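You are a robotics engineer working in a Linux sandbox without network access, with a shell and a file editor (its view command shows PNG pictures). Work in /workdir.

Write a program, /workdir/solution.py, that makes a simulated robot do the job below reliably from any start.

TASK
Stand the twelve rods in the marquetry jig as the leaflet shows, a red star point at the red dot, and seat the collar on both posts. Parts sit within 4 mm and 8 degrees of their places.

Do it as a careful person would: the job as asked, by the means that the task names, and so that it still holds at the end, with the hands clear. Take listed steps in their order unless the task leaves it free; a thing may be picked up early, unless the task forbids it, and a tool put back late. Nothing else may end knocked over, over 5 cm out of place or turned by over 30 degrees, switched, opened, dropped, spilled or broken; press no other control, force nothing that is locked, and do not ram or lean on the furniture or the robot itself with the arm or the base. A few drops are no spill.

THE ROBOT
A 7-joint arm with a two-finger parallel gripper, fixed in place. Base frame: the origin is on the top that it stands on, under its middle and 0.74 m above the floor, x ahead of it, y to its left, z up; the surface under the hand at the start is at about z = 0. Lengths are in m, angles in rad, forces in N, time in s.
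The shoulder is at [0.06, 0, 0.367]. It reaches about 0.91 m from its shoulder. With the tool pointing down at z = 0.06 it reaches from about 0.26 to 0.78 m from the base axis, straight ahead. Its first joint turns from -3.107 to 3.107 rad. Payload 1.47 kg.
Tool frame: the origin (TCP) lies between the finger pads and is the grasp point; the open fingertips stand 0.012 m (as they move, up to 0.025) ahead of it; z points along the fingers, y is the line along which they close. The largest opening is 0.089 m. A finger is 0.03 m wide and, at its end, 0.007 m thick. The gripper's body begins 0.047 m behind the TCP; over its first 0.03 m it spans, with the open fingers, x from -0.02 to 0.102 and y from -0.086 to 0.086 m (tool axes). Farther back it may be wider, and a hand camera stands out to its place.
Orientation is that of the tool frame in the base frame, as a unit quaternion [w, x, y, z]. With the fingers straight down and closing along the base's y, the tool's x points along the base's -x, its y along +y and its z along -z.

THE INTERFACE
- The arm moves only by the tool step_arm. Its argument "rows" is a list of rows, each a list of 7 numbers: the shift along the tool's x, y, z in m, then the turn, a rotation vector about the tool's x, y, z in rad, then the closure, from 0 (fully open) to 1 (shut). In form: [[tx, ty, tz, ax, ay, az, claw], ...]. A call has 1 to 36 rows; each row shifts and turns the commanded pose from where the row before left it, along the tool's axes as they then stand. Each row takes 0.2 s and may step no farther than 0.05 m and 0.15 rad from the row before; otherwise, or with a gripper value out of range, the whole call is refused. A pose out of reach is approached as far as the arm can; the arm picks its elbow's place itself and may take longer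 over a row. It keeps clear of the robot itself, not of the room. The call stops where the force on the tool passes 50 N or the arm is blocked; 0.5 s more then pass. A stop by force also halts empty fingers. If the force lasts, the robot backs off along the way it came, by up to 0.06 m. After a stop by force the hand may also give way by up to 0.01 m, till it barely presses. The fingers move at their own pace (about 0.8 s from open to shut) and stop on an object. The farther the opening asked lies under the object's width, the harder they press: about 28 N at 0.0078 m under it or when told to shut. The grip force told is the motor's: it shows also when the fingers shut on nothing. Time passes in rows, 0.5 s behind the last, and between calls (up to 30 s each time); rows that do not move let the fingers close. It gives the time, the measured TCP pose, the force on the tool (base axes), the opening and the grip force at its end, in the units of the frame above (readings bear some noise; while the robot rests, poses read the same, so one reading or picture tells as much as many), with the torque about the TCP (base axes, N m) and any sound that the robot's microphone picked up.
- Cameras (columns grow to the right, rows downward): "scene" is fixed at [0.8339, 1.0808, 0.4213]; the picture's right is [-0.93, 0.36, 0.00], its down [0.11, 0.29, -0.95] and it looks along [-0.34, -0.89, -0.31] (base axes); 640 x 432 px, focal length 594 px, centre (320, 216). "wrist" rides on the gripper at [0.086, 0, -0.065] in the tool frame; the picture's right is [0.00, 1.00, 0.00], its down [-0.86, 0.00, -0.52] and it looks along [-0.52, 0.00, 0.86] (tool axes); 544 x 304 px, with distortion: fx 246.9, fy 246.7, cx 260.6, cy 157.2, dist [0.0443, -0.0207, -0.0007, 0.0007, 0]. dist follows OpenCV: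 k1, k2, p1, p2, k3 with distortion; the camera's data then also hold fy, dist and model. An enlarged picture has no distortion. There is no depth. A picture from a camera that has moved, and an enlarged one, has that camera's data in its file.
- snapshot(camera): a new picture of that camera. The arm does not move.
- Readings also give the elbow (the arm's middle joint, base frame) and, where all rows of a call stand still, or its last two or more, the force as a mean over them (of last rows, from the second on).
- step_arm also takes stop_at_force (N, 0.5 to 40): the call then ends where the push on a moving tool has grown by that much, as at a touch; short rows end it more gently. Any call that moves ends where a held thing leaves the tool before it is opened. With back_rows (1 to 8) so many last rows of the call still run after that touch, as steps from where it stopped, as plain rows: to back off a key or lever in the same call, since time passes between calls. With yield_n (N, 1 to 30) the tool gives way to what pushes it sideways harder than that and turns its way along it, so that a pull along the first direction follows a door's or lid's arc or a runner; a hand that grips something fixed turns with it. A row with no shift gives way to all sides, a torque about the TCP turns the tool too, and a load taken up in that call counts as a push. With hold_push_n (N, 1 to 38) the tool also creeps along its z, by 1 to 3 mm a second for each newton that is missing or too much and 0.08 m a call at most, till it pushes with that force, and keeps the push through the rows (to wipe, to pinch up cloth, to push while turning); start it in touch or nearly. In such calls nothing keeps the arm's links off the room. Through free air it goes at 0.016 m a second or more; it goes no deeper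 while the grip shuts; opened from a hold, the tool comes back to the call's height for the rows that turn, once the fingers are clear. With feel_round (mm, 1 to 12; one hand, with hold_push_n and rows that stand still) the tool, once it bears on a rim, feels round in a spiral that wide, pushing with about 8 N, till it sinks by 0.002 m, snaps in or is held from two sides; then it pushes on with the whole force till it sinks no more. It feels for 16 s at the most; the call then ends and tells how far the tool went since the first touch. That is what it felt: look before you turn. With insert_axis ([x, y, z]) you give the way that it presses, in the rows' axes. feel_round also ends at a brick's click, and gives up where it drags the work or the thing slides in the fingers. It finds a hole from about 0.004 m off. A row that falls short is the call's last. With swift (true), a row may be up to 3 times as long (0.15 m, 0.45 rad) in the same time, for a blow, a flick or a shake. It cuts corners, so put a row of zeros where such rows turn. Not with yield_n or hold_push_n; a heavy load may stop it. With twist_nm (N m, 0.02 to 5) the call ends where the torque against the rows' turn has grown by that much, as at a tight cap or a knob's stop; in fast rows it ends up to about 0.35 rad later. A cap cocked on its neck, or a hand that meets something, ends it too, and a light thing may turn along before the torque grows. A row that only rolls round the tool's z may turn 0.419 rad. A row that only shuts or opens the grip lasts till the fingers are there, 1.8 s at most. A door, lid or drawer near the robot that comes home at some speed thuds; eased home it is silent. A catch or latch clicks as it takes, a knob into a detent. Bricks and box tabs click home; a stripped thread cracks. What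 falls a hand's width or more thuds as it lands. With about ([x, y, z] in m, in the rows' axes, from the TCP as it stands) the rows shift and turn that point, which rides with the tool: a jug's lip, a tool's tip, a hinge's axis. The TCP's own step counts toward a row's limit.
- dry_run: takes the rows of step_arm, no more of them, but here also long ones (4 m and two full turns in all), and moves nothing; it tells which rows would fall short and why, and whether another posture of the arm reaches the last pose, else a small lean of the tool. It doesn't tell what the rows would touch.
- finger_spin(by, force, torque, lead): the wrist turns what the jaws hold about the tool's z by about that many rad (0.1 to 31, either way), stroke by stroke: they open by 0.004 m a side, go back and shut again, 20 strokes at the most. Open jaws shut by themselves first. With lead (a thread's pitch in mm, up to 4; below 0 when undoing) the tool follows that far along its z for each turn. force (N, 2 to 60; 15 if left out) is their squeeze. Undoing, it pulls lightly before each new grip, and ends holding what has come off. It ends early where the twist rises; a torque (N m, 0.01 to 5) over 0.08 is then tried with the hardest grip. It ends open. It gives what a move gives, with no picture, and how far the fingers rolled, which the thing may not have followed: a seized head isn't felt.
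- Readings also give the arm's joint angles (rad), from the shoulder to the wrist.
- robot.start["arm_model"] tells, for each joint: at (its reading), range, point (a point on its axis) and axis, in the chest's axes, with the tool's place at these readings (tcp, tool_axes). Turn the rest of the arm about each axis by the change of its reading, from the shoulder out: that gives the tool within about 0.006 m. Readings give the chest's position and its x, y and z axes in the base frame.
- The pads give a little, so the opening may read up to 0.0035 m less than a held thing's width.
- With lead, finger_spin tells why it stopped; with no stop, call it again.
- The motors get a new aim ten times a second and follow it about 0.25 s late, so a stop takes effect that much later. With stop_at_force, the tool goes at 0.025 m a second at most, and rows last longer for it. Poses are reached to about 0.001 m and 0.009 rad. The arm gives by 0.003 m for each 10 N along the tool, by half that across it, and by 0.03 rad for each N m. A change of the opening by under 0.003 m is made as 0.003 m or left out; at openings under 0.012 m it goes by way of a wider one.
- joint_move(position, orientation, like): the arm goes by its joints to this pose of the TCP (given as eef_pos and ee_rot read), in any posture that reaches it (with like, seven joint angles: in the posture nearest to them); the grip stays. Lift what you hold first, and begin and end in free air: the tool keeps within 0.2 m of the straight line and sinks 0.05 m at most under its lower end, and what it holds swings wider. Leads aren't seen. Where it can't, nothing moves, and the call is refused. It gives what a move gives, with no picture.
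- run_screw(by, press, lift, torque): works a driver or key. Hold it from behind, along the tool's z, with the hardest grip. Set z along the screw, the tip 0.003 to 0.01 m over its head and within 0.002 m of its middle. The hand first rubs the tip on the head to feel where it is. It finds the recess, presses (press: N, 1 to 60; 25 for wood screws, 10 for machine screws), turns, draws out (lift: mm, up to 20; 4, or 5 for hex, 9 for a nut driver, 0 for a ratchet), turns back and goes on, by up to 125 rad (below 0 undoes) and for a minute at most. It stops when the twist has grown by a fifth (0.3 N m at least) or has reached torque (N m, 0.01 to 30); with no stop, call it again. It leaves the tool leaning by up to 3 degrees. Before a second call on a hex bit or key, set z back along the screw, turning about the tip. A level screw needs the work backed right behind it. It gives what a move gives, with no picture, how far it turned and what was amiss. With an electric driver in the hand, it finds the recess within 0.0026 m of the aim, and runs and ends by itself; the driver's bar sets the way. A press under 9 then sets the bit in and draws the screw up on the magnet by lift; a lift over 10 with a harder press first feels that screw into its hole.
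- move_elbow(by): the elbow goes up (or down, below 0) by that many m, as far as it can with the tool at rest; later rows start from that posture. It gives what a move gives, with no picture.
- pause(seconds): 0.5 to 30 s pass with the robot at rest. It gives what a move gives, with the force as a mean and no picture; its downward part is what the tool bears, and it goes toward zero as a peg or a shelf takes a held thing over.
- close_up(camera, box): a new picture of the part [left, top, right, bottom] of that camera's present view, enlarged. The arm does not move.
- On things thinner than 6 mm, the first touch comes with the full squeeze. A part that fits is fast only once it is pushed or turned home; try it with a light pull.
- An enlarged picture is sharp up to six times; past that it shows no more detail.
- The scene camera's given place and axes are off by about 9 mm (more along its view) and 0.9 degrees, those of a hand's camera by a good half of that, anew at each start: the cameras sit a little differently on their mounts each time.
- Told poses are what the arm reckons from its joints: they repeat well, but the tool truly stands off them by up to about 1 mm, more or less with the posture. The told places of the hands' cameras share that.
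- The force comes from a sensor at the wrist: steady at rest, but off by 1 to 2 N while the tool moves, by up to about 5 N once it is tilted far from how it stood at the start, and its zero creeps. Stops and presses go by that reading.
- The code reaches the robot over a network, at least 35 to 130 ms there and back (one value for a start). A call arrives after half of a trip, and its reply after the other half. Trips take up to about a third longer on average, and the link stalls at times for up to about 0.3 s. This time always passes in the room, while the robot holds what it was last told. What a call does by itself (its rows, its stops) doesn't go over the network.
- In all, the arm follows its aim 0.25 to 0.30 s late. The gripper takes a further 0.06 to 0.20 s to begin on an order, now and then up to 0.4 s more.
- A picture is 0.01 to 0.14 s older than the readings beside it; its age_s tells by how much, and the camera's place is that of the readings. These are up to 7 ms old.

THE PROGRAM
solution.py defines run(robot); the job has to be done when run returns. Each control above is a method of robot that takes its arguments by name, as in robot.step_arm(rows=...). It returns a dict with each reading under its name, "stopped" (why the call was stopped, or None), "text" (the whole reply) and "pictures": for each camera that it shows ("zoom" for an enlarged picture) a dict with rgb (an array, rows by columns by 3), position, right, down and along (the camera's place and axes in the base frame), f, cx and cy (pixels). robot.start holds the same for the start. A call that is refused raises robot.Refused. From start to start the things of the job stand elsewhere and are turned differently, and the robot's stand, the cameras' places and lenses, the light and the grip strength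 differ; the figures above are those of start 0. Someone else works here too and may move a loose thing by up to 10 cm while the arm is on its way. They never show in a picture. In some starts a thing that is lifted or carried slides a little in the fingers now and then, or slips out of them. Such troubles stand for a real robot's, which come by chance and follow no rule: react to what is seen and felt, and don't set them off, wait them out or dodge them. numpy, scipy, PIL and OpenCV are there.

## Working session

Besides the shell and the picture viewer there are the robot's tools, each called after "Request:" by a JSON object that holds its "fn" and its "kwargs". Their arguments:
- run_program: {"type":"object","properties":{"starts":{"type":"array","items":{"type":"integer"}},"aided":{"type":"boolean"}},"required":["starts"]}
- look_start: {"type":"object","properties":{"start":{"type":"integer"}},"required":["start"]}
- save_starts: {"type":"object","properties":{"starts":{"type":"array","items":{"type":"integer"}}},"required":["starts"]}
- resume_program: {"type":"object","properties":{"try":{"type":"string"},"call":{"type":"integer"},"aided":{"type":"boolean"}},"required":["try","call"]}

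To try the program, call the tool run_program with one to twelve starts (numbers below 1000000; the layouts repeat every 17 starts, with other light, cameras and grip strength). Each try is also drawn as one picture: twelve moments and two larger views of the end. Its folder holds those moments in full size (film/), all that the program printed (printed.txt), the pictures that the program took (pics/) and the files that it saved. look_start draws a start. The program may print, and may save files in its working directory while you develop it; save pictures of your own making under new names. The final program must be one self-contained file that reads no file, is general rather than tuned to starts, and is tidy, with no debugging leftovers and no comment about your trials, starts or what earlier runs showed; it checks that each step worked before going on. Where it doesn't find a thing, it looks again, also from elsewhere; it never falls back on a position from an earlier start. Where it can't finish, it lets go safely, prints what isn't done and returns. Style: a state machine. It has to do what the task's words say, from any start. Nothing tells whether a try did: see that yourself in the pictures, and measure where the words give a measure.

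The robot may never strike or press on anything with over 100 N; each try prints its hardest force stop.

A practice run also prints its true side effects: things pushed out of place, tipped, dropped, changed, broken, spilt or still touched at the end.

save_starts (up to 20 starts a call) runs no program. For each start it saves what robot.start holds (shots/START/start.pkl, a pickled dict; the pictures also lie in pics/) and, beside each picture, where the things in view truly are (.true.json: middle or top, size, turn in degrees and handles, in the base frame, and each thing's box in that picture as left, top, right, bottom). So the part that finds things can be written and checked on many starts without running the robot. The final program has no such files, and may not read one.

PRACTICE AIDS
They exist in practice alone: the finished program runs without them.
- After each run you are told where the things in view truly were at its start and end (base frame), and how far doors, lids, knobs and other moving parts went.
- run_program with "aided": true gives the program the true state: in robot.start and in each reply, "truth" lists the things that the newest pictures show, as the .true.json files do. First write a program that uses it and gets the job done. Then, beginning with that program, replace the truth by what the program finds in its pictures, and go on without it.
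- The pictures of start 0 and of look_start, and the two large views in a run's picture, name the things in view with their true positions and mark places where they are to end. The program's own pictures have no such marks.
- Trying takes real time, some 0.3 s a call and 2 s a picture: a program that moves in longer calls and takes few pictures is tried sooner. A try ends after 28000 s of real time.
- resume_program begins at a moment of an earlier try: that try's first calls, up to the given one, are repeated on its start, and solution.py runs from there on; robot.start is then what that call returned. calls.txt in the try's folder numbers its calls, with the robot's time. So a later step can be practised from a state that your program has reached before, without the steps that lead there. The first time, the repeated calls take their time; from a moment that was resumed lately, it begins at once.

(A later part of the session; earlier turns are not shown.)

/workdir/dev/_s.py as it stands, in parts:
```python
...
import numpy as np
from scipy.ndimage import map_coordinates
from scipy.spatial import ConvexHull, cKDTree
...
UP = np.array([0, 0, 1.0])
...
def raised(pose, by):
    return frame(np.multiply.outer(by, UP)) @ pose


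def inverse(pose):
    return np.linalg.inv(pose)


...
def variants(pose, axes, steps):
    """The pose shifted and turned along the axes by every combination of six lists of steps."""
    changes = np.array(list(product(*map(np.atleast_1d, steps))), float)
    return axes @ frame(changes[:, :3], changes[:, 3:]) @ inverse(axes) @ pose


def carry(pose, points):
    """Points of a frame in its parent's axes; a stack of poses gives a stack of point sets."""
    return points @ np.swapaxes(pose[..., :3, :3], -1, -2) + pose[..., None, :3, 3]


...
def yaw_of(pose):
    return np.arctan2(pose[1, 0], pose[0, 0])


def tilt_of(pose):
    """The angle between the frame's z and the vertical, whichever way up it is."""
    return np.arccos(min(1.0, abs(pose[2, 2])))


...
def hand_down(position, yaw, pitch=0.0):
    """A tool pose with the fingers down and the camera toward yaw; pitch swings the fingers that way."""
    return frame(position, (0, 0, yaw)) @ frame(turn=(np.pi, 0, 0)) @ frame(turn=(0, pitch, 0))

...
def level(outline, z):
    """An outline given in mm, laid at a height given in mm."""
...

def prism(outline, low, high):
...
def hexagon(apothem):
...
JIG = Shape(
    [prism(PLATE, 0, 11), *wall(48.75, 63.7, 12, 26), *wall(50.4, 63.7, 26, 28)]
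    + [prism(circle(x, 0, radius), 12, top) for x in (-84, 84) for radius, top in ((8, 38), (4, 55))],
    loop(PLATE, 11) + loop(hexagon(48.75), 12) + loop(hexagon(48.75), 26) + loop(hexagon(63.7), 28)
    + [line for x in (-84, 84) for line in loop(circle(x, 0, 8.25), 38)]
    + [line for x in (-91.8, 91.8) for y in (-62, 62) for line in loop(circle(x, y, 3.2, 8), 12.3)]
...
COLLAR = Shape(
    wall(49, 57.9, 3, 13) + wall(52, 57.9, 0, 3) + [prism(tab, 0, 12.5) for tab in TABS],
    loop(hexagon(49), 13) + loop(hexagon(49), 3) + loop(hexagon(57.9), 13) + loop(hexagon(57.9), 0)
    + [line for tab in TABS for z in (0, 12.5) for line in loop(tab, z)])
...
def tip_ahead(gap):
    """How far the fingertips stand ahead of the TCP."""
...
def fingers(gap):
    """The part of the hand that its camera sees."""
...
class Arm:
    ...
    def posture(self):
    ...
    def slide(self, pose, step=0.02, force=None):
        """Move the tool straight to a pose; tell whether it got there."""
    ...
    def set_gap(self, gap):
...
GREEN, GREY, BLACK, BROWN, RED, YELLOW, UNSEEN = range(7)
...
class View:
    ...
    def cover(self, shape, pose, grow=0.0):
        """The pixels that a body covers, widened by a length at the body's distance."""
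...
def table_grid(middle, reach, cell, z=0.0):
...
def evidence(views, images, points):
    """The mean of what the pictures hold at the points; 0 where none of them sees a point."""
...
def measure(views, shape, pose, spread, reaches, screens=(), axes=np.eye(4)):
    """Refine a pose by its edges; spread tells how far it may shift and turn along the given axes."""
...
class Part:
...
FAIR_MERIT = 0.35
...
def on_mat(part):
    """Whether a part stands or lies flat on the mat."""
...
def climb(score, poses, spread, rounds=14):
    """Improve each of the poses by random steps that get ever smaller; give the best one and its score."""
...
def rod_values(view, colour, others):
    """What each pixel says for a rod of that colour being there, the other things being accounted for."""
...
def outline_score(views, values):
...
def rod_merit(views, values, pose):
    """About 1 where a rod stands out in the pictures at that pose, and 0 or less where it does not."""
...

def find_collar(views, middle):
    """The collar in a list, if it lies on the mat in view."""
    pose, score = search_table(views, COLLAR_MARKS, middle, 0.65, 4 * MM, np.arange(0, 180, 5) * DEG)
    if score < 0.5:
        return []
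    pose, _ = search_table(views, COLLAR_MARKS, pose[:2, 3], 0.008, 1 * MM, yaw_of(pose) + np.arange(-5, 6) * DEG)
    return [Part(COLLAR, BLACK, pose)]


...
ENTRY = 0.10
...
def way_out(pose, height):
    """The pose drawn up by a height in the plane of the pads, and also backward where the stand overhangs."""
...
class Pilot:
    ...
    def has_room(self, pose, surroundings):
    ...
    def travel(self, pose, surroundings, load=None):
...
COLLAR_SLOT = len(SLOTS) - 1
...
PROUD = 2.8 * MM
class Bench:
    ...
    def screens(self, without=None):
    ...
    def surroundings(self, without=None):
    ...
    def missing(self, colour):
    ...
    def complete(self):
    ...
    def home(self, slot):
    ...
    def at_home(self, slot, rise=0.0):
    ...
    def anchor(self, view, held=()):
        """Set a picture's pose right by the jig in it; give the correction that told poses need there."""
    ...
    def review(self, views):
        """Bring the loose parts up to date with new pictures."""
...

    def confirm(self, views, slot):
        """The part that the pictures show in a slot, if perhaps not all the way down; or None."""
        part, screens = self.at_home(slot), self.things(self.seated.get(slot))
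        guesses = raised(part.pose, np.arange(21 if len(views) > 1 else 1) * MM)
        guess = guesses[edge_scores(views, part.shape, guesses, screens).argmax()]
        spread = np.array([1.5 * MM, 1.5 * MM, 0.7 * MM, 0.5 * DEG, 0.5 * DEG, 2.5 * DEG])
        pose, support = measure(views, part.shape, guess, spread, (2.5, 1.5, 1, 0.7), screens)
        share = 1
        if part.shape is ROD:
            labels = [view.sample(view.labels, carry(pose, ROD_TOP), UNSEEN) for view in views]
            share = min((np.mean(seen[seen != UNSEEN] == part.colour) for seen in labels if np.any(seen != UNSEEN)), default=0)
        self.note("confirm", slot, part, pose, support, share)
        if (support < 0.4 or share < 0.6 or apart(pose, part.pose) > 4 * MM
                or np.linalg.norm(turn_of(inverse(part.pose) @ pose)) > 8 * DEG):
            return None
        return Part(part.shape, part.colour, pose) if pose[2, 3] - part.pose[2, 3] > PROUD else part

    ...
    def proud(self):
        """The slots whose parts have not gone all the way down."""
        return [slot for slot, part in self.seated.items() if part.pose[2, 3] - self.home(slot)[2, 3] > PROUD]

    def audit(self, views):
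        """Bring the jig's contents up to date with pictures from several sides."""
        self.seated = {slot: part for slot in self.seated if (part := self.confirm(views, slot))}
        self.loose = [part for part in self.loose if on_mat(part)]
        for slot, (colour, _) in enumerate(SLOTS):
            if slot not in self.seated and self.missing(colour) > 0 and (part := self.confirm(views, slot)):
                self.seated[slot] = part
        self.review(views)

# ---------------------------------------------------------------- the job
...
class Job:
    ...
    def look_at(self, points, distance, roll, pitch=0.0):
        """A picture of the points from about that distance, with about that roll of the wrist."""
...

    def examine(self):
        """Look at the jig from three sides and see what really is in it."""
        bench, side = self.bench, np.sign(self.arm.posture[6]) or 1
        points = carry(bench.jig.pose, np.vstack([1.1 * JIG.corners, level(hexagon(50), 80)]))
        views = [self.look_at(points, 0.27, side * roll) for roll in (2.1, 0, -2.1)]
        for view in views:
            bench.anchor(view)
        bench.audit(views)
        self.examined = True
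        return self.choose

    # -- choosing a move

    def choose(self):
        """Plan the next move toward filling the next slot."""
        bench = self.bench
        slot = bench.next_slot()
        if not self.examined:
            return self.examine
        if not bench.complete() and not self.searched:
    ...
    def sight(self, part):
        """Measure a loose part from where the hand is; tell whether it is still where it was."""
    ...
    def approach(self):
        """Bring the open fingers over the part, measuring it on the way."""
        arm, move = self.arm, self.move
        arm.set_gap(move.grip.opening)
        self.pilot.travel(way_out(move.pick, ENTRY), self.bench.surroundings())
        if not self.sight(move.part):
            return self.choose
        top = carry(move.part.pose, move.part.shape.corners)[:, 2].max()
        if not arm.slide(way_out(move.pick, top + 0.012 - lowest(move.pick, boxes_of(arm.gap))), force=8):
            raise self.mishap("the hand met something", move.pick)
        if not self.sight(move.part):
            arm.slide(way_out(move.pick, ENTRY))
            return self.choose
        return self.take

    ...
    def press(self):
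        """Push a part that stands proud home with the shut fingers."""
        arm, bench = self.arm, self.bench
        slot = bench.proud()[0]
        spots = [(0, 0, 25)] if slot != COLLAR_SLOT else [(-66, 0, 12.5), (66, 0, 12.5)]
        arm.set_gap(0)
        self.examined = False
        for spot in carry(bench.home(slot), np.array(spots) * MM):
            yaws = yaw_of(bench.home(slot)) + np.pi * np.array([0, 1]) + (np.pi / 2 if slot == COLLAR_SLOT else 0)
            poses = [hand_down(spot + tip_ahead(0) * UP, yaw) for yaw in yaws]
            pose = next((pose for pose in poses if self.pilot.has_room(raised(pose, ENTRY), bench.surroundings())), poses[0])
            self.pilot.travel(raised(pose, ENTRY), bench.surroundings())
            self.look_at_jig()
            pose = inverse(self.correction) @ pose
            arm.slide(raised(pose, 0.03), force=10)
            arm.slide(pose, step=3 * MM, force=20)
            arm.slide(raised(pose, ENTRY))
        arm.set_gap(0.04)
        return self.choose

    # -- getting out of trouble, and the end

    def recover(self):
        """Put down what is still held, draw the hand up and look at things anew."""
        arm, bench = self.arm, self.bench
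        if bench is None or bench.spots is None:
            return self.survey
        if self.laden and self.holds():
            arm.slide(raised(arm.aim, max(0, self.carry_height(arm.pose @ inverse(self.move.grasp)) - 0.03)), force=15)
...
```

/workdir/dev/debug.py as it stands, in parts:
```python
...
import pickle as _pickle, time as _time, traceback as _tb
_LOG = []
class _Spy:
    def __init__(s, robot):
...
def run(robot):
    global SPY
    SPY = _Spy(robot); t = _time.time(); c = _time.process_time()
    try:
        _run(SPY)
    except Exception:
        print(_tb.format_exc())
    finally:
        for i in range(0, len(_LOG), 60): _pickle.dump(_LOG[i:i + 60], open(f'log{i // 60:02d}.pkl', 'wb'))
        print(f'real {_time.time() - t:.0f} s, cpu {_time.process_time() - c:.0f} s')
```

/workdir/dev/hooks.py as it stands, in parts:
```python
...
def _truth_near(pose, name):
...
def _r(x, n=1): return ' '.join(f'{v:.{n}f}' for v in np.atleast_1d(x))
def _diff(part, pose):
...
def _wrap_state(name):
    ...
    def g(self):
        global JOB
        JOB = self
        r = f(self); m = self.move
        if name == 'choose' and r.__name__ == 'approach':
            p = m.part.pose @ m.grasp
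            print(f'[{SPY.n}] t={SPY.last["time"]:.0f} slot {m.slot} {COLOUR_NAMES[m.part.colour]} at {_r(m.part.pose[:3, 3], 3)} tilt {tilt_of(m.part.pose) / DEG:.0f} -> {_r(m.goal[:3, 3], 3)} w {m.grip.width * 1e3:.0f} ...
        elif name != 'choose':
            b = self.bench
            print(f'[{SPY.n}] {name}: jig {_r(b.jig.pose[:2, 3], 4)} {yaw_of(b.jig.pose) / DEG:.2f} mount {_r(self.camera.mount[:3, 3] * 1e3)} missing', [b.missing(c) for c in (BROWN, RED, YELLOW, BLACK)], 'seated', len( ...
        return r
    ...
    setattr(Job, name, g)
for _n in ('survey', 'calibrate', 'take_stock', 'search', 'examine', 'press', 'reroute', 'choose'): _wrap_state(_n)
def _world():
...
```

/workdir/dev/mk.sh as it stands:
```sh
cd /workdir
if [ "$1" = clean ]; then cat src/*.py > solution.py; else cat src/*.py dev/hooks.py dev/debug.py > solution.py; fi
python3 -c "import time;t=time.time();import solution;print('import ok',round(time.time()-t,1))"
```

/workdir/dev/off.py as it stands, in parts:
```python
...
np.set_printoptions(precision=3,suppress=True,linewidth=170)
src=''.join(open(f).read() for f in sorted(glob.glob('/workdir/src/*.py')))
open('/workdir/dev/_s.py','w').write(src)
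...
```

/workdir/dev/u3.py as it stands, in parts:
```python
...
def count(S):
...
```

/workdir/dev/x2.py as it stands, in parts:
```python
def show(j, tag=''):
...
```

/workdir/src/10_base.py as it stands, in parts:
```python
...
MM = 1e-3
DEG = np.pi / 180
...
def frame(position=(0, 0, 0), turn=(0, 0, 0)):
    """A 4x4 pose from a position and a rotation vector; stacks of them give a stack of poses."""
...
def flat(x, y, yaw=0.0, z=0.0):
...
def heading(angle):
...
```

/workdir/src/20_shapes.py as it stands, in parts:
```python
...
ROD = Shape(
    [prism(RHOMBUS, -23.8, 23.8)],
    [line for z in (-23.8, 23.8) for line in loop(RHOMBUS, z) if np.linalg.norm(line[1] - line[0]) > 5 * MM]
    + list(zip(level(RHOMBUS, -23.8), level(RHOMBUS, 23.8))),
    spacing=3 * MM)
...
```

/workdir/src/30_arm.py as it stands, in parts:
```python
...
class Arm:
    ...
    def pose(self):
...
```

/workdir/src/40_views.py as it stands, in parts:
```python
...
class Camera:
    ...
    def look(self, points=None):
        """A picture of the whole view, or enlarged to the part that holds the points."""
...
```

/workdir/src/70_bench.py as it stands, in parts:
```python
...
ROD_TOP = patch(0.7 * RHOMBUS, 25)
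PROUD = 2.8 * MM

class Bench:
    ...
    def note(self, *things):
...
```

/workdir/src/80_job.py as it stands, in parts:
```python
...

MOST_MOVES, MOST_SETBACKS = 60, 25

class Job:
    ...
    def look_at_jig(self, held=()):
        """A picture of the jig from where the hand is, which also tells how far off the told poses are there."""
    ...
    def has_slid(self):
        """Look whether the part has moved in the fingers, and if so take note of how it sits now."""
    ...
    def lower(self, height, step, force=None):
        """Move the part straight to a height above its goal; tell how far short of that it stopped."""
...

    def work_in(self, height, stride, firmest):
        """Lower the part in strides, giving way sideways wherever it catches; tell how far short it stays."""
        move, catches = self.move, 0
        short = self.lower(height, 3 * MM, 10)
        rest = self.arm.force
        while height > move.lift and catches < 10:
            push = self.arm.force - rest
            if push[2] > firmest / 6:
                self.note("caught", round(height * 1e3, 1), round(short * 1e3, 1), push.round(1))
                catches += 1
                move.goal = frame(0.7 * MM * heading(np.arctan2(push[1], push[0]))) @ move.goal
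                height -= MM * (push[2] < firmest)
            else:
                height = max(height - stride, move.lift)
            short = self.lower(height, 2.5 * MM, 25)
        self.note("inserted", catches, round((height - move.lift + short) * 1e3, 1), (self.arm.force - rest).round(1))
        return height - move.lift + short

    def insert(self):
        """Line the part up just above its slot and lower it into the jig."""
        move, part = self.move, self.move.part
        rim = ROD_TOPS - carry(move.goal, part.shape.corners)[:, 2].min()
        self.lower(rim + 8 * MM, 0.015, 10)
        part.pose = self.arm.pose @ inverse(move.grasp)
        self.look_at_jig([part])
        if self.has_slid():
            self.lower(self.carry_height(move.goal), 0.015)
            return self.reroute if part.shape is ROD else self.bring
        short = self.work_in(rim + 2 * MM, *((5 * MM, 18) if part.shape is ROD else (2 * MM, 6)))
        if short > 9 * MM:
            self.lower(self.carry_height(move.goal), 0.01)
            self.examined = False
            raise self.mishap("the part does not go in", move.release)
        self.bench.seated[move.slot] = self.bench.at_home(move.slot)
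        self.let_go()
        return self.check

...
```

Request:
{"fn": "resume_program", "kwargs": {"try": "021_start1", "call": 500, "aided": true}}

```text
start 1: the program ran to its end; ended at 819 s after 93 calls; force stops 0; side effects: yosegi yellow2 is still touched; picture: runs/022_start1/film.png
truly, at the start (base frame, m): red marquetry rod middle [0.509, 0.233, 0.025], turned -54.0 degrees; yellow marquetry rod middle [0.255, -0.047, 0.025], turned -118.0 degrees; red marquetry rod middle [0.704, 0.215, 0.025], turned 61.0 degrees; yellow marquetry rod middle [0.666, 0.438, 0.025], turned 149.0 degrees; red marquetry rod middle [0.334, -0.094, 0.025], turned -4.0 degrees; yellow marquetry rod middle [0.346, -0.172, 0.025], turned -145.0 degrees; brown marquetry rod middle [0.621, 0.243, 0.025], turned 79.0 degrees; brown marquetry rod middle [0.655, 0.085, 0.025], turned -10.0 degrees; brown marquetry rod middle [0.607, 0.388, 0.025], turned -82.0 degrees; brown marquetry rod middle [0.23, 0.086, 0.025], turned -162.0 degrees; brown marquetry rod middle [0.157, -0.084, 0.025], turned -125.0 degrees; brown marquetry rod middle [0.449, -0.211, 0.025], turned -81.0 degrees; clamping collar middle [0.397, -0.362, 0.007], turned -51.0 degrees; leaflet middle [0.708, -0.111, 0.133], turned -136.0 degrees
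truly, at the end (base frame, m): red marquetry rod middle [0.417, 0.078, 0.037], turned -45.0 degrees; yellow marquetry rod middle [0.44, 0.084, 0.037], turned -105.0 degrees; red marquetry rod middle [0.458, 0.067, 0.037], turned 14.0 degrees; yellow marquetry rod middle [0.451, 0.044, 0.091], turned -46.0 degrees; red marquetry rod middle [0.428, 0.036, 0.037], turned 74.0 degrees; yellow marquetry rod middle [0.412, 0.055, 0.037], turned 16.0 degrees; brown marquetry rod middle [0.446, 0.02, 0.037], turned -166.0 degrees; brown marquetry rod middle [0.476, 0.05, 0.037], turned -105.0 degrees; brown marquetry rod middle [0.465, 0.09, 0.037], turned -46.0 degrees; brown marquetry rod middle [0.423, 0.101, 0.037], turned 15.0 degrees; brown marquetry rod middle [0.394, 0.071, 0.037], turned -105.0 degrees; brown marquetry rod middle [0.405, 0.031, 0.037], turned -46.0 degrees; clamping collar middle [0.397, -0.362, 0.007], turned -51.0 degrees; leaflet middle [0.708, -0.111, 0.133], turned -136.0 degrees
before 0:(-1.9,0.5,-0|0,0) 1:(0.4,-0.1,-0|0,0) 2:(-0.9,-0.1,-0|1,0) 3:(0.3,0.2,-0|-1,0) 4:(0.8,1.2,-0|0,0) 5:(0.6,0.0,-0|0,0) 6:(1.4,0.1,-0|0,0) 7:(-0.7,0.9,-0|0,0) 8:(-1.4,1.2,-0|0,0) 9:(0.2,1.6,-0|0,0) 10:(-0.6,-1.2,-0|0,0)
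0 0 True   2 47.8@0.6 -0.3F-6.2 -1.0 15.4 | 47.7@0.3 -0.4F-4.2 -0.2 13.7 end -1.7 -1.0 0.1 0.2 -0.1
0 0 False   0  end 0.2 -0.1 -0.1 0.1 0.1
0 -1.5 True   0  end 0.1 0.4 -0.2 0.1 0.2
0 -1.5 False   0  end 1.2 0.2 0.1 0.2 0.2
1.5 0 True   1 47.6@0.6 -0.2F-5.8 -1.1 15.5 end -1.5 -0.4 0.0 0.3 0.2
1.5 0 False   2 47.4@0.9 0.3F-5.1 0.5 15.1 | 47.4@0.8 0.3F-4.9 0.0 16.8 end -1.6 0.3 -0.2 0.0 -0.2
0 1.5 True   0  end -0.5 0.3 0.0 0.4 0.1
0 1.5 False   0  end -0.2 0.2 -0.2 -0.2 0.2
-1.5 0 True   0  end 0.3 0.5 0.0 0.1 0.1
-1.5 0 False   0  end 0.3 0.2 0.3 -0.3 0.4
0 -2.5 True   1 48.5@1.2 0.7F0.0 1.0 3.1 end 0.2 0.6 0.8 0.0 0.4
0 -2.5 False   0  end -0.2 -0.2 0.6 0.1 0.1
0 2.5 True   3 48.0@0.1 -0.7F-1.7 -0.4 5.5 | 47.8@-0.1 -0.7F-3.0 -0.4 8.1 | 47.4@-0.9 -1.3F-2.0 -0.8 6.8 end -1.8 -1.3 0.1 0.3 0.1
0 2.5 False   4 48.0@-0.5 -0.3F-2.4 -0.3 5.9 | 47.9@-0.6 -0.3F-3.5 -0.5 8.3 | 47.8@-0.8 -0.3F-3.1 -1.1 10.0 | 47.7@-1.0 -0.5F-3.5 -0.1 11.7 end -3.2 -0.6 -0.1 0.1 0.3
after 0:(-0.0,1.0,-0|0,0) 1:(-0.6,0.1,-0|-1,0) 2:(-0.2,-0.8,-0|-1,0) 3:(0.3,0.2,-0|-1,0) 4:(0.8,1.2,-0|0,0) 5:(0.6,0.0,-0|0,0) 6:(1.4,0.1,-0|0,0) 7:(0.7,-0.7,-0|-1,0) 8:(-0.4,0.9,-0|-1,0) 9:(0.2,1.6,-0|0,0) 10:(-0.6,-1.2,-0|1,0)
real 81 s, cpu 0 s
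```

```bash
cd /workdir && cat > dev/ed.py <<'EOF'
def sub(path, old, new):
    s=open(path).read(); assert s.count(old)==1,(path,old,s.count(old)); open(path,'w').write(s.replace(old,new))
def cut(path, a, b, new=''):
    s=open(path).read(); assert s.count(a)==1,(a,s.count(a)); i=s.index(a); k=s.index(b,i) if b else len(s); open(path,'w').write(s[:i]+new+s[k:])
BASE,SH,A,V,F,R,P,G,B,J=['/workdir/src/'+n for n in '10_base.py 20_shapes.py 30_arm.py 40_views.py 50_finders.py 55_rods.py 60_planner.py 65_grips.py 70_bench.py 80_job.py'.split()]
H='/workdir/dev/hooks.py'
EOF
cd dev && python3 - <<'EOF'
from ed import *
cut(J,'    def work_in(','    def insert(','''    def work_in(self, height, stride, catch):
        """Lower the part in strides; where it catches, back off and try a little to the side that it is pushed to.

        Tell how far short of its goal it stays.
        """
        move, catches = self.move, 0
        short = self.lower(height, 3 * MM, 10)
        rest = self.arm.force
        while height > move.lift and catches < MOST_CATCHES:
            push = self.arm.force - rest
            if push[2] > catch:
                self.note("caught", round((height + short) * 1e3, 1), push.round(1))
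                catches += 1
                self.lower(height + short + 1.5 * MM, 4 * MM)
                move.goal = frame(0.8 * MM * heading(np.arctan2(push[1], push[0]))) @ move.goal
                height += short - stride * (0.5 + 0.1 * catches)
            else:
                height -= stride
            height = max(height, move.lift)
            short = self.lower(height, 2.5 * MM, 25)
        self.note("inserted", catches, round((height - move.lift + short) * 1e3, 1), (self.arm.force - rest).round(1))
        return height + short - move.lift

''')
sub(J,"((5 * MM, 18) if part.shape is ROD else (2 * MM, 6))","((4 * MM, 2.5) if part.shape is ROD else (2 * MM, 1.0))")
sub(J,"MOST_MOVES, MOST_SETBACKS = 60, 25","MOST_MOVES, MOST_SETBACKS, MOST_CATCHES = 60, 25, 10")
sub(B,"PROUD = 2.8 * MM","PROUD = 4 * MM")
EOF
cat x1.py > x2.py; cat >> x2.py <<'EOF'
def experiment(j):
    arm, move, part = j.arm, j.move, j.move.part
    j.look_at_jig([part]); show(j, 'before'); goal = move.goal
    for dx, dy, yaw in ((0, 0, 0), (0, -1.5, 0), (1.5, 0, 0), (0, 1.5, 0), (-1.5, 0, 0), (0, 0, 1), (0, -2.5, 0), (2.5, 0, 0), (-2.5, 0, 0)):
        move.goal = goal @ flat(dx * MM, dy * MM, yaw * DEG)
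        print(dx, dy, yaw, 'tool x', _r(goal[:3, :3].T @ arm.pose[:3, 0]))
        j.work_in(0.026, 0.002, 1.0)
        j.camera.look(); t = _truth_near(goal, 'collar'); print('   ', t['centre'], t['yaw'], t['tilt'], t['foot_top_z'])
        j.lower(0.032, 4 * MM); j.has_slid()
    show(j, 'after')
EOF
cd .. && sh dev/mk.sh && python3 dev/mkres.py 021_start10 134 dev/x2.py && python3 -c "import solution"; grep -n -A12 "slot 12" runs/021_start6/printed.txt | cut -c1-170 | head -30
```

```text
import ok 1.0
resume at call 555 555:look_close/has_slid/insert
141:[487] t=639 slot 12 collar at 0.763 -0.032 0.000 tilt 0 -> 0.500 -0.185 0.038 w 24/38 lean 0/0 effort 0.5
142-   [490|119] sight sup 0.93 | true-own 0.7 0.3 0.5 yaw -0.3 tilt 0
143-   [492|120] sight sup 0.94 | true-own 1.1 0.2 0.5 yaw -0.1 tilt 0
144-   [495|121] grasp sup 0.95 shift 0.6 0.3 -0.7 turn -0.1 0.1 0.1 | true-own 0.5 1.2 -0.0 yaw 0.2 tilt 0
145-   [497] joint_move stopped: the held thing left the tool; the commanded pose is now the  F [-0.1, 0.1, -0.5]
146-Setback: the held thing left the tool; the commanded pose is now the measured one.
147-[503] search: jig 0.5002 -0.1852 179.86 mount 1.1 -7.7 8.2 missing [0, 0, 0, 0] seated 12
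148-   [509|126] confirm 7 sup 0.80 share 1.00 off -0.5 0.5 3.5 yaw -0.2 | true-own 0.3 -0.4 -3.5 yaw 0.4 tilt 0
149-   [509|126] confirm 8 sup 0.86 share 1.00 off -0.2 0.6 1.8 yaw -0.6 | true-own -1.3 0.6 -1.8 yaw 0.8 tilt 0
150-   [509|126] confirm 11 sup 0.95 share 1.00 off 0.7 1.5 0.5 yaw -0.2 | true-own -0.5 0.4 -0.5 yaw 0.3 tilt 0
151-[509] examine: jig 0.5002 -0.1852 179.86 mount 1.1 -7.7 8.2 missing [0, 0, 0, 0] seated 12
152-[516] press: jig 0.5002 -0.1852 179.86 mount 1.1 -7.7 8.2 missing [0, 0, 0, 0] seated 12
153-   [522|130] confirm 6 sup 0.69 share 1.00 off 0.1 -0.2 1.5 yaw -0.3 | true-own -0.1 -1.8 -1.5 yaw 0.5 tilt 0
```

Request:
{"fn": "resume_program", "kwargs": {"try": "021_start10", "call": 555, "aided": true}}

```text
start 10: the program ran to its end; ended at 959 s after 197 calls; force stops 0; side effects: yosegi collar is still touched; picture: runs/023_start10/film.png
truly, at the start (base frame, m): red marquetry rod middle [0.507, -0.127, 0.025], turned -175.0 degrees; yellow marquetry rod middle [0.261, -0.052, 0.025], turned 11.0 degrees; red marquetry rod middle [0.681, -0.193, 0.025], turned -21.0 degrees; yellow marquetry rod middle [0.695, -0.103, 0.025], turned 177.0 degrees; red marquetry rod middle [0.269, -0.214, 0.025], turned 154.0 degrees; yellow marquetry rod middle [0.074, -0.148, 0.025], turned 168.0 degrees; brown marquetry rod middle [0.609, 0.018, 0.025], turned -19.0 degrees; brown marquetry rod middle [0.588, -0.216, 0.025], turned -86.0 degrees; brown marquetry rod middle [0.809, -0.266, 0.025], turned -52.0 degrees; brown marquetry rod middle [0.411, -0.068, 0.025], turned -20.0 degrees; brown marquetry rod middle [0.158, -0.099, 0.025], turned -124.0 degrees; brown marquetry rod middle [0.174, -0.197, 0.025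], turned 177.0 degrees; clamping collar middle [0.146, -0.352, 0.007], turned 178.0 degrees
truly, at the end (base frame, m): red marquetry rod middle [0.449, -0.191, 0.037], turned 89.0 degrees; yellow marquetry rod middle [0.469, -0.203, 0.037], turned 29.0 degrees; red marquetry rod middle [0.469, -0.227, 0.037], turned 149.0 degrees; yellow marquetry rod middle [0.448, -0.239, 0.037], turned 89.0 degrees; brown marquetry rod middle [0.469, -0.252, 0.037], turned -151.0 degrees; brown marquetry rod middle [0.47, -0.179, 0.037], turned -31.0 degrees; brown marquetry rod middle [0.429, -0.179, 0.037], turned -151.0 degrees; brown marquetry rod middle [0.49, -0.215, 0.037], turned -91.0 degrees; clamping collar middle [0.45, -0.215, 0.079], turned -1.0 degrees; leaflet middle [0.549, -0.475, 0.133], turned -171.0 degrees
in 0.002 far 1.6 score 0.69 shift 0.1 0.0 -0.8 turn 0.0 0.5 -0.0 | true-own -0.6 -0.8 0.7 yaw -0.2 tilt 0
0 1.5 0 tool x -1.0 0.0 -0.0
   [68|8] caught 13.0 [ 1.5 -1.6  1.9]
   [70|8] caught 12.2 [ 0.7 -0.6  1.4]
   [78|8] inserted 2 0.6 [-0.4 -0.1  0.8]
    [0.45, -0.215, 0.046] 0.0 1 [0.038, 0.055]
   [81|10] slid gain 0.033 far 3.2 score 0.71 shift 0.1 0.0 -1.5 turn -0.0 1.0 -0.0 | true-own 0.0 -0.3 1.1 yaw -0.2 tilt 1
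-1.5 0 0 tool x -1.0 0.0 -0.0
   [86|10] caught 20.0 [0.8 0.1 2.3]
   [90|10] caught 16.0 [ 2.4 -0.5  1.2]
   [100|10] inserted 2 0.7 [-0.8  0.2  1.1]
    [0.45, -0.215, 0.046] -1.0 1 [0.038, 0.055]
   [103|12] slid gain 0.025 far 2.9 score 0.70 shift 0.1 0.0 -1.6 turn 0.0 0.7 -0.0 | true-own -0.6 -0.3 1.1 yaw -0.2 tilt 1
0 0 1 tool x -1.0 0.0 -0.0
   [117|12] inserted 0 0.8 [0.5 0.4 0.2]
    [0.45, -0.215, 0.046] 0.0 1 [0.038, 0.054]
   [120|14] slid gain 0.019 far 2.9 score 0.69 shift 0.1 0.0 -1.6 turn -0.0 0.8 -0.0 | true-own -0.5 -0.4 1.5 yaw -0.4 tilt 1
0 -2.5 0 tool x -1.0 -0.0 -0.0
   [125|14] caught 20.0 [-0.3  0.9  2.4]
   [130|14] caught 14.9 [-0.3  2.   2.5]
   [132|14] caught 15.1 [-0.5  0.7  1.8]
   [134|14] caught 15.1 [ 2.1 -0.2  1.4]
   [136|14] caught 14.9 [0.5 0.2 3.3]
   [145|14] inserted 5 1.0 [-0.4  0.   0.3]
    [0.45, -0.215, 0.047] -1.0 1 [0.038, 0.056]
   [148|16] slid gain 0.039 far 3.7 score 0.68 shift 0.1 0.0 -2.0 turn -0.0 1.0 0.0 | true-own -0.2 -0.3 1.7 yaw -0.2 tilt 1
2.5 0 0 tool x -1.0 0.0 -0.0
   [154|16] caught 17.4 [-0.6 -0.2  1.5]
   [163|16] caught 3.0 [-2.7 -0.8  1.2]
   [166|16] inserted 2 1.3 [-0.7 -0.4  0.2]
    [0.451, -0.215, 0.047] -1.0 1 [0.039, 0.056]
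   [169|18] slid gain 0.048 far 3.7 score 0.70 shift 0.1 0.0 -2.0 turn -0.0 1.0 0.0 | true-own -0.4 -0.6 1.8 yaw -0.2 tilt 1
-2.5 0 0 tool x -1.0 0.0 -0.0
   [174|18] caught 19.9 [ 1.7 -0.4  2.4]
   [178|18] caught 16.4 [ 2.2 -0.7  1.5]
   [181|18] caught 14.9 [0.2 0.2 1.6]
   [183|18] caught 14.7 [ 1.9 -0.3  1.3]
   [186|18] caught 12.0 [ 2.2 -0.4  1.3]
   [193|18] inserted 5 1.1 [-0.3  0.2  0. ]
    [0.451, -0.215, 0.047] -1.0 1 [0.038, 0.056]
   [196|20] slid gain 0.063 far 2.6 score 0.66 shift 0.1 -0.0 -1.8 turn 0.0 0.5 0.0 | true-own -0.4 -0.3 1.6 yaw -0.2 tilt 1
after 0:(-1.0,-2.7,-0|-1,0) 1:(0.6,-1.8,-0|-1,0) 2:(0.9,-0.0,-0|-1,0) 3:(-2.9,0.1,-0|-1,0) 4:(-1.2,1.6,-0|-1,0) 5:(0.2,1.0,-0|-1,0) 6:(-0.2,1.9,-0|-1,0) 7:(1.5,-1.1,-0|-1,0) 8:(-2.6,-1.2,-0|-1,0) 9:(-2.5,1.4,-0|-1,0) 10:(1.6,1.0,-0|-1,0) 11:(-0.3,-2.9,-0|-1,0)
real 225 s, cpu 1 s
```

```bash
cd /workdir/dev && python3 - <<'EOF'
from ed import *
# --- press by feel
cut(J,'''        spots = [(0, 0, 25)] if slot''','''    # -- getting out of trouble''','''        home, spots = bench.home(slot), [(0, 0, 25)] if slot != COLLAR_SLOT else [(-70, 0, 12.5), (70, 0, 12.5)]
        yaws = yaw_of(home) + np.pi * (np.array([0, 1]) + 0.5 * (slot == COLLAR_SLOT))
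        arm.set_gap(0)
        for spot in sorted(np.array(spots) * MM, key=lambda spot: -carry(bench.seated[slot].pose, spot[None])[0, 2]):
            poses = [hand_down(carry(home, spot[None])[0] + tip_ahead(0) * UP, yaw) for yaw in yaws]
            pose = max(poses, key=lambda pose: self.pilot.has_room(raised(pose, ENTRY), bench.surroundings()))
            self.pilot.travel(raised(pose, ENTRY), bench.surroundings())
            self.look_at_jig()
            pose = inverse(self.correction) @ pose
            arm.slide(raised(pose, 0.03), force=10)
            arm.slide(pose, step=3 * MM, force=20)
            self.examined = self.examined and arm.pose[2, 3] - pose[2, 3] < 2.5 * MM
            arm.slide(raised(pose, ENTRY))
        bench.seated[slot] = bench.at_home(slot)
        return self.choose

''')
sub(J,"Push a part that stands proud home with the shut fingers.","Push a part that stands proud home with the shut fingers, and feel whether it went.")
# --- confirm with tilts for the collar
cut(B,'''        guesses = raised(part.pose, np.arange(21''','''        guess = guesses[''','''        heights, tilts = np.arange(21) * MM, np.arange(-8, 9, 2) * DEG if part.shape is COLLAR else 0
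        guesses = variants(part.pose, part.pose, (0, 0, heights, tilts, tilts, 0)) if len(views) > 1 else part.pose[None]
''')
sub(B,"@ pose)) > 8 * DEG):","@ pose)) > 12 * DEG):")
sub(B,"return Part(part.shape, part.colour, pose) if pose[2, 3] - part.pose[2, 3] > PROUD else part","""rise = np.max((carry(pose, part.shape.corners) - carry(part.pose, part.shape.corners))[:, 2])
        return Part(part.shape, part.colour, pose) if rise > PROUD else part""")
sub(B,"if part.pose[2, 3] - self.home(slot)[2, 3] > PROUD]","if not np.allclose(part.pose, self.home(slot))]")
sub(B,"PROUD = 4 * MM","PROUD = 4.2 * MM")
# --- strays
sub(R,'''def find_collar(''','''def find_stray(views, colour, middle, others):
    """In a list, a rod that leans or lies on something near a place; the pictures have to be from several sides."""
    values = [rod_values(view, colour, others) for view in views]
    for view, image in zip(views, values):
        alike = [view.cover(part.shape, part.pose, 2 * MM) for part in others if part.colour in (colour, GREY)]
        image[(view.labels == colour) & ~np.any(alike, axis=0)] = 1
    spots = np.array([table_grid(middle, 0.16, 5 * MM, z) for z in np.arange(10, 90, 5) * MM])
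    plan = uniform_filter(evidence(views, values, spots), 3)
    if plan.max() < 0.3:
        return []
    score, fits = outline_score(views, values), []
    starts = frame(spots.reshape(-1, 3)[plan.argmax()], Rotation.random(96, random_state=0).as_rotvec())
    for group in starts.reshape(12, -1, 4, 4):
        pose, _ = climb(score, group, np.repeat([8 * MM, 25 * DEG], 3), rounds=20)
        fits.append(measure(views, ROD, pose, np.repeat([1.5 * MM, 4 * DEG], 3), (2.5, 1.5, 1, 0.7), others))
    pose, support = max(fits, key=lambda fit: fit[1] * score(fit[0][None])[0])
    return [Part(ROD, colour, pose)] if support > 0.45 and rod_merit(views, values, pose) > FAIR_MERIT else []


def find_collar(''')
sub(BASE,"import map_coordinates","import map_coordinates, uniform_filter")
sub(B,'''    def confirm(''','''    def seek_strays(self, views, place):
        for colour in (YELLOW, RED, BROWN):
            if self.missing(colour) > 0:
                self.loose += find_stray(views, colour, place, self.screens())

    def confirm(''')
sub(B,'''                self.seated[slot] = part
        self.review(views)
''','''                self.seated[slot] = part
        self.seek_strays(views, self.jig.pose[:2, 3])
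''')
cut(J,'''    def examine(self):''','''    # -- choosing''','''    def look_from_three_sides(self, points):
        side = np.sign(self.arm.posture[6]) or 1
        return [self.look_at(points, 0.27, side * roll) for roll in (2.1, 0, -2.1)]

    def examine(self):
        """See what really is in and on the jig."""
        bench = self.bench
        points = np.vstack([(1.1 if bench.complete() else 1.35) * JIG.corners, level(hexagon(50), 80)])
        views = self.look_from_three_sides(carry(bench.jig.pose, points))
        for view in views:
            bench.anchor(view)
        bench.audit(views)
        self.examined = True
        return self.choose

    def inspect(self):
        """Find out how a part lies that does not look as it should."""
        place = self.move.part.pose[:2, 3]
        views = self.look_from_three_sides(carry(flat(*place), prism(hexagon(70), 0, 70)))
        self.bench.seek_strays(views, place)
        self.bench.review(views)
        return self.choose

''')
sub(J,'''        if not self.sight(move.part):
            return self.choose
''','''        if not self.sight(move.part):
            return self.choose if move.part in self.bench.loose else self.inspect
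''')
sub(J,'''            arm.slide(way_out(move.pick, ENTRY))
            return self.choose
''','''            arm.slide(way_out(move.pick, ENTRY))
            return self.choose if move.part in self.bench.loose else self.inspect
''')
sub(H,"'examine', 'press'","'examine', 'inspect', 'press'")
sub(H,"[b.missing(c) for c in (BROWN, RED, YELLOW, BLACK)], 'seated', len(b.seated))","[b.missing(c) for c in (BROWN, RED, YELLOW, BLACK)], 'seated', len(b.seated), 'log', len(_LOG) - 1, *[f'STRAY {_r(p.pose[:3, 3], 3)} tilt {tilt_of(p.pose) / DEG:.0f} {_diff(p, p.pose)}' for p in b.loose if not on_mat(p)])")
D='/workdir/dev/debug.py'
sub(D,"_LOG = []\n","""_LOG = []; _TRACE = []; _print = print
def print(*a, end=None):
    _TRACE.append(' '.join(map(str, a)))
""")
sub(D,"        print(f'real {_time.time() - t:.0f} s, cpu {_time.process_time() - c:.0f} s')","""        open('trace.txt', 'w').write('\\n'.join(_TRACE) + '\\n')
        _print('\\n'.join([x[-300:] if 'Traceback' in x else x[:90] for x in _TRACE if x.startswith(('Setback', 'Done', 'Not done', 'Traceback', '!'))][-8:]))
        _print({k: sum(k in x for x in _TRACE) for k in ('] t=', 'caught', 'search:', 'inspect:', 'examine:', 'press:', 'reroute:')}, f'real {_time.time() - t:.0f} s, cpu {_time.process_time() - c:.0f} s')""")
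EOF
cd .. && sh dev/mk.sh; rm -rf runs/0{17,18,19,20,22,23}_* runs/016_start1/pics; df -h /workdir | tail -1
```

```text
import ok 1.5
/dev/vda        252G  2.2G   79G   3% /
```

Request:
{"fn": "run_program", "kwargs": {"starts": [3,4,15,13], "aided": true}}

```text
start 3: the program ran to its end; ended at 647 s after 498 calls; force stops 0; side effects: none; picture: runs/024_start3/film.png
truly, at the start (base frame, m): red marquetry rod middle [0.367, 0.386, 0.025], turned -1.0 degrees; yellow marquetry rod middle [0.259, 0.234, 0.025], turned 129.0 degrees; red marquetry rod middle [0.581, 0.145, 0.025], turned 64.0 degrees; yellow marquetry rod middle [0.608, 0.414, 0.025], turned 90.0 degrees; red marquetry rod middle [0.364, -0.015, 0.025], turned 57.0 degrees; yellow marquetry rod middle [0.178, -0.107, 0.025], turned -145.0 degrees; brown marquetry rod middle [0.563, 0.345, 0.025], turned -65.0 degrees; brown marquetry rod middle [0.552, 0.239, 0.025], turned 33.0 degrees; brown marquetry rod middle [0.673, 0.334, 0.025], turned -21.0 degrees; brown marquetry rod middle [0.337, 0.046, 0.025], turned -165.0 degrees; brown marquetry rod middle [0.226, -0.006, 0.025], turned -79.0 degrees; brown marquetry rod middle [0.306, -0.061, 0.025], turned -121.0 degrees; clamping collar middle [0.344, -0.181, 0.007], turned -136.0 degrees
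truly, at the end (base frame, m): red marquetry rod middle [0.458, 0.136, 0.037], turned 15.0 degrees; yellow marquetry rod middle [0.442, 0.154, 0.037], turned 75.0 degrees; red marquetry rod middle [0.418, 0.148, 0.037], turned 136.0 degrees; yellow marquetry rod middle [0.412, 0.125, 0.037], turned -165.0 degrees; red marquetry rod middle [0.428, 0.106, 0.037], turned -105.0 degrees; yellow marquetry rod middle [0.451, 0.114, 0.037], turned 135.0 degrees; brown marquetry rod middle [0.465, 0.16, 0.037], turned -45.0 degrees; brown marquetry rod middle [0.446, 0.09, 0.037], turned -165.0 degrees; brown marquetry rod middle [0.424, 0.171, 0.037], turned -165.0 degrees; brown marquetry rod middle [0.476, 0.12, 0.037], turned -104.0 degrees; brown marquetry rod middle [0.394, 0.141, 0.037], turned -105.0 degrees; brown marquetry rod middle [0.405, 0.101, 0.037], turned -45.0 degrees; clamping collar middle [0.435, 0.13, 0.045], turned 45.0 degrees; leaflet middle [0.67, -0.118, 0.133], turned -131.0 degrees
Done: twelve rods stand in the jig and the collar is seated.
{'] t=': 15, 'caught': 0, 'search:': 0, 'inspect:': 0, 'examine:': 2, 'press:': 0, 'reroute:': 0} real 497 s, cpu 36 s

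start 4: the program ran to its end; ended at 2052 s after 1500 calls; force stops 0; side effects: yosegi yellow2 is still touched; picture: runs/024_start4/film.png
truly, at the start (base frame, m): red marquetry rod middle [0.326, 0.327, 0.025], turned 124.0 degrees; yellow marquetry rod middle [0.241, -0.054, 0.025], turned 137.0 degrees; red marquetry rod middle [0.648, 0.281, 0.025], turned -129.0 degrees; yellow marquetry rod middle [0.567, 0.516, 0.025], turned 36.0 degrees; red marquetry rod middle [0.479, 0.033, 0.025], turned -124.0 degrees; yellow marquetry rod middle [0.24, -0.184, 0.025], turned -160.0 degrees; brown marquetry rod middle [0.501, 0.424, 0.025], turned -40.0 degrees; brown marquetry rod middle [0.626, 0.182, 0.025], turned 15.0 degrees; brown marquetry rod middle [0.673, 0.393, 0.025], turned 87.0 degrees; brown marquetry rod middle [0.272, 0.107, 0.025], turned -140.0 degrees; brown marquetry rod middle [0.175, -0.081, 0.025], turned -80.0 degrees; brown marquetry rod middle [0.315, -0.1, 0.025], turned -155.0 degrees; clamping collar middle [0.367, -0.197, 0.007], turned -136.0 degrees; leaflet middle [0.709, -0.046, 0.133], turned -132.0 degrees
truly, at the end (base frame, m): red marquetry rod middle [0.433, 0.113, 0.037], turned -99.0 degrees; yellow marquetry rod middle [0.41, 0.125, 0.037], turned -163.0 degrees; red marquetry rod middle [0.46, 0.138, 0.037], turned -165.0 degrees; yellow marquetry rod middle [0.449, 0.113, 0.089], turned -45.0 degrees; red marquetry rod middle [0.416, 0.149, 0.037], turned -47.0 degrees; yellow marquetry rod middle [0.441, 0.155, 0.037], turned -110.0 degrees; brown marquetry rod middle [0.405, 0.101, 0.037], turned -46.0 degrees; brown marquetry rod middle [0.475, 0.119, 0.037], turned 75.0 degrees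; brown marquetry rod middle [0.394, 0.142, 0.037], turned 75.0 degrees; brown marquetry rod middle [0.465, 0.161, 0.037], turned -45.0 degrees; brown marquetry rod middle [0.424, 0.172, 0.037], turned 15.0 degrees; brown marquetry rod middle [0.446, 0.09, 0.037], turned 15.0 degrees; clamping collar middle [0.367, -0.197, 0.007], turned -136.0 degrees; leaflet middle [0.709, -0.046, 0.133], turned -132.0 degrees
Setback: the part does not go in.
Setback: the part does not go in.
Setback: the part does not go in.
Setback: the part slipped out.
Setback: the part does not go in.
Setback: the part does not go in.
Setback: the part does not go in.
    if not self._take(self.robot.step_arm(rows=rows, **guard), part[-1]):
                      ~~~~~~~~~~~~~~~~~~~^^^^^^^^^^^^^^^^^^^^
  File "solution.py", line 1900, in call
    if s.n > 1500: raise RuntimeError('call cap')
                   ^^^^^^^^^^^^^^^^^^^^^^^^^^^^^^
RuntimeError: call cap

{'] t=': 42, 'caught': 168, 'search:': 3, 'inspect:': 0, 'examine:': 17, 'press:': 0, 'reroute:': 21} real 1679 s, cpu 113 s

start 15: the program ran to its end; ended at 1690 s after 1119 calls; force stops 0; side effects: none; picture: runs/024_start15/film.png
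truly, at the start (base frame, m): red marquetry rod middle [0.265, -0.352, 0.025], turned 34.0 degrees; yellow marquetry rod middle [0.596, -0.407, 0.025], turned 157.0 degrees; red marquetry rod middle [0.159, -0.153, 0.025], turned -123.0 degrees; yellow marquetry rod middle [0.141, -0.349, 0.025], turned 151.0 degrees; red marquetry rod middle [0.547, -0.046, 0.025], turned -3.0 degrees; yellow marquetry rod middle [0.84, -0.236, 0.025], turned -6.0 degrees; brown marquetry rod middle [0.301, -0.41, 0.025], turned 4.0 degrees; brown marquetry rod middle [0.345, -0.221, 0.025], turned -155.0 degrees; brown marquetry rod middle [0.201, 0.001, 0.025], turned -113.0 degrees; brown marquetry rod middle [0.611, -0.333, 0.025], turned -113.0 degrees; brown marquetry rod middle [0.765, -0.221, 0.025], turned 16.0 degrees; brown marquetry rod middle [0.653, -0.177, 0.025], turned -14.0 degrees; clamping collar middle [0.779, -0.012, 0.007], turned 19.0 degrees
truly, at the end (base frame, m): 
Setback: the held thing left the tool; the commanded pose is now the measured one.
Setback: the held thing left the tool; the commanded pose is now the measured one.
Setback: the part slipped out.
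Not done: yellow rod (step 12), collar (step 13).
{'] t=': 60, 'caught': 4, 'search:': 3, 'inspect:': 1, 'examine:': 3, 'press:': 0, 'reroute:': 0} real 1248 s, cpu 147 s

start 13: the program ran to its end; ended at 639 s after 505 calls; force stops 0; side effects: none; picture: runs/024_start13/film.png
truly, at the start (base frame, m): red marquetry rod middle [0.354, -0.11, 0.025], turned -117.0 degrees; yellow marquetry rod middle [0.201, -0.116, 0.025], turned 108.0 degrees; red marquetry rod middle [0.572, -0.398, 0.025], turned -168.0 degrees; yellow marquetry rod middle [0.707, -0.235, 0.025], turned 76.0 degrees; red marquetry rod middle [0.298, -0.364, 0.025], turned -110.0 degrees; yellow marquetry rod middle [0.111, -0.266, 0.025], turned 131.0 degrees; brown marquetry rod middle [0.524, -0.194, 0.025], turned 130.0 degrees; brown marquetry rod middle [0.45, -0.36, 0.025], turned 156.0 degrees; brown marquetry rod middle [0.672, -0.381, 0.025], turned 85.0 degrees; brown marquetry rod middle [0.204, -0.244, 0.025], turned 141.0 degrees; brown marquetry rod middle [0.003, -0.212, 0.025], turned -151.0 degrees; brown marquetry rod middle [0.194, -0.395, 0.025], turned 141.0 degrees; clamping collar middle [0.029, -0.421, 0.007], turned -173.0 degrees; leaflet middle [0.409, -0.555, 0.133], turned 178.0 degrees
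truly, at the end (base frame, m): red marquetry rod middle [0.33, -0.276, 0.037], turned 30.0 degrees; yellow marquetry rod middle [0.35, -0.291, 0.037], turned -90.0 degrees; red marquetry rod middle [0.371, -0.278, 0.037], turned 151.0 degrees; yellow marquetry rod middle [0.328, -0.253, 0.037], turned 150.0 degrees; red marquetry rod middle [0.35, -0.24, 0.037], turned -89.0 degrees; yellow marquetry rod middle [0.37, -0.253, 0.037], turned 32.0 degrees; brown marquetry rod middle [0.308, -0.266, 0.037], turned 90.0 degrees; brown marquetry rod middle [0.371, -0.302, 0.037], turned 30.0 degrees; brown marquetry rod middle [0.371, -0.229, 0.037], turned 151.0 degrees; brown marquetry rod middle [0.329, -0.302, 0.037], turned 150.0 degrees; brown marquetry rod middle [0.329, -0.228, 0.037], turned -150.0 degrees; brown marquetry rod middle [0.392, -0.266, 0.037], turned 90.0 degrees; clamping collar middle [0.351, -0.265, 0.045], turned -180.0 degrees; leaflet middle [0.409, -0.555, 0.133], turned 178.0 degrees
Done: twelve rods stand in the jig and the collar is seated.
{'] t=': 15, 'caught': 7, 'search:': 0, 'inspect:': 0, 'examine:': 2, 'press:': 0, 'reroute:': 0} real 501 s, cpu 40 s
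```

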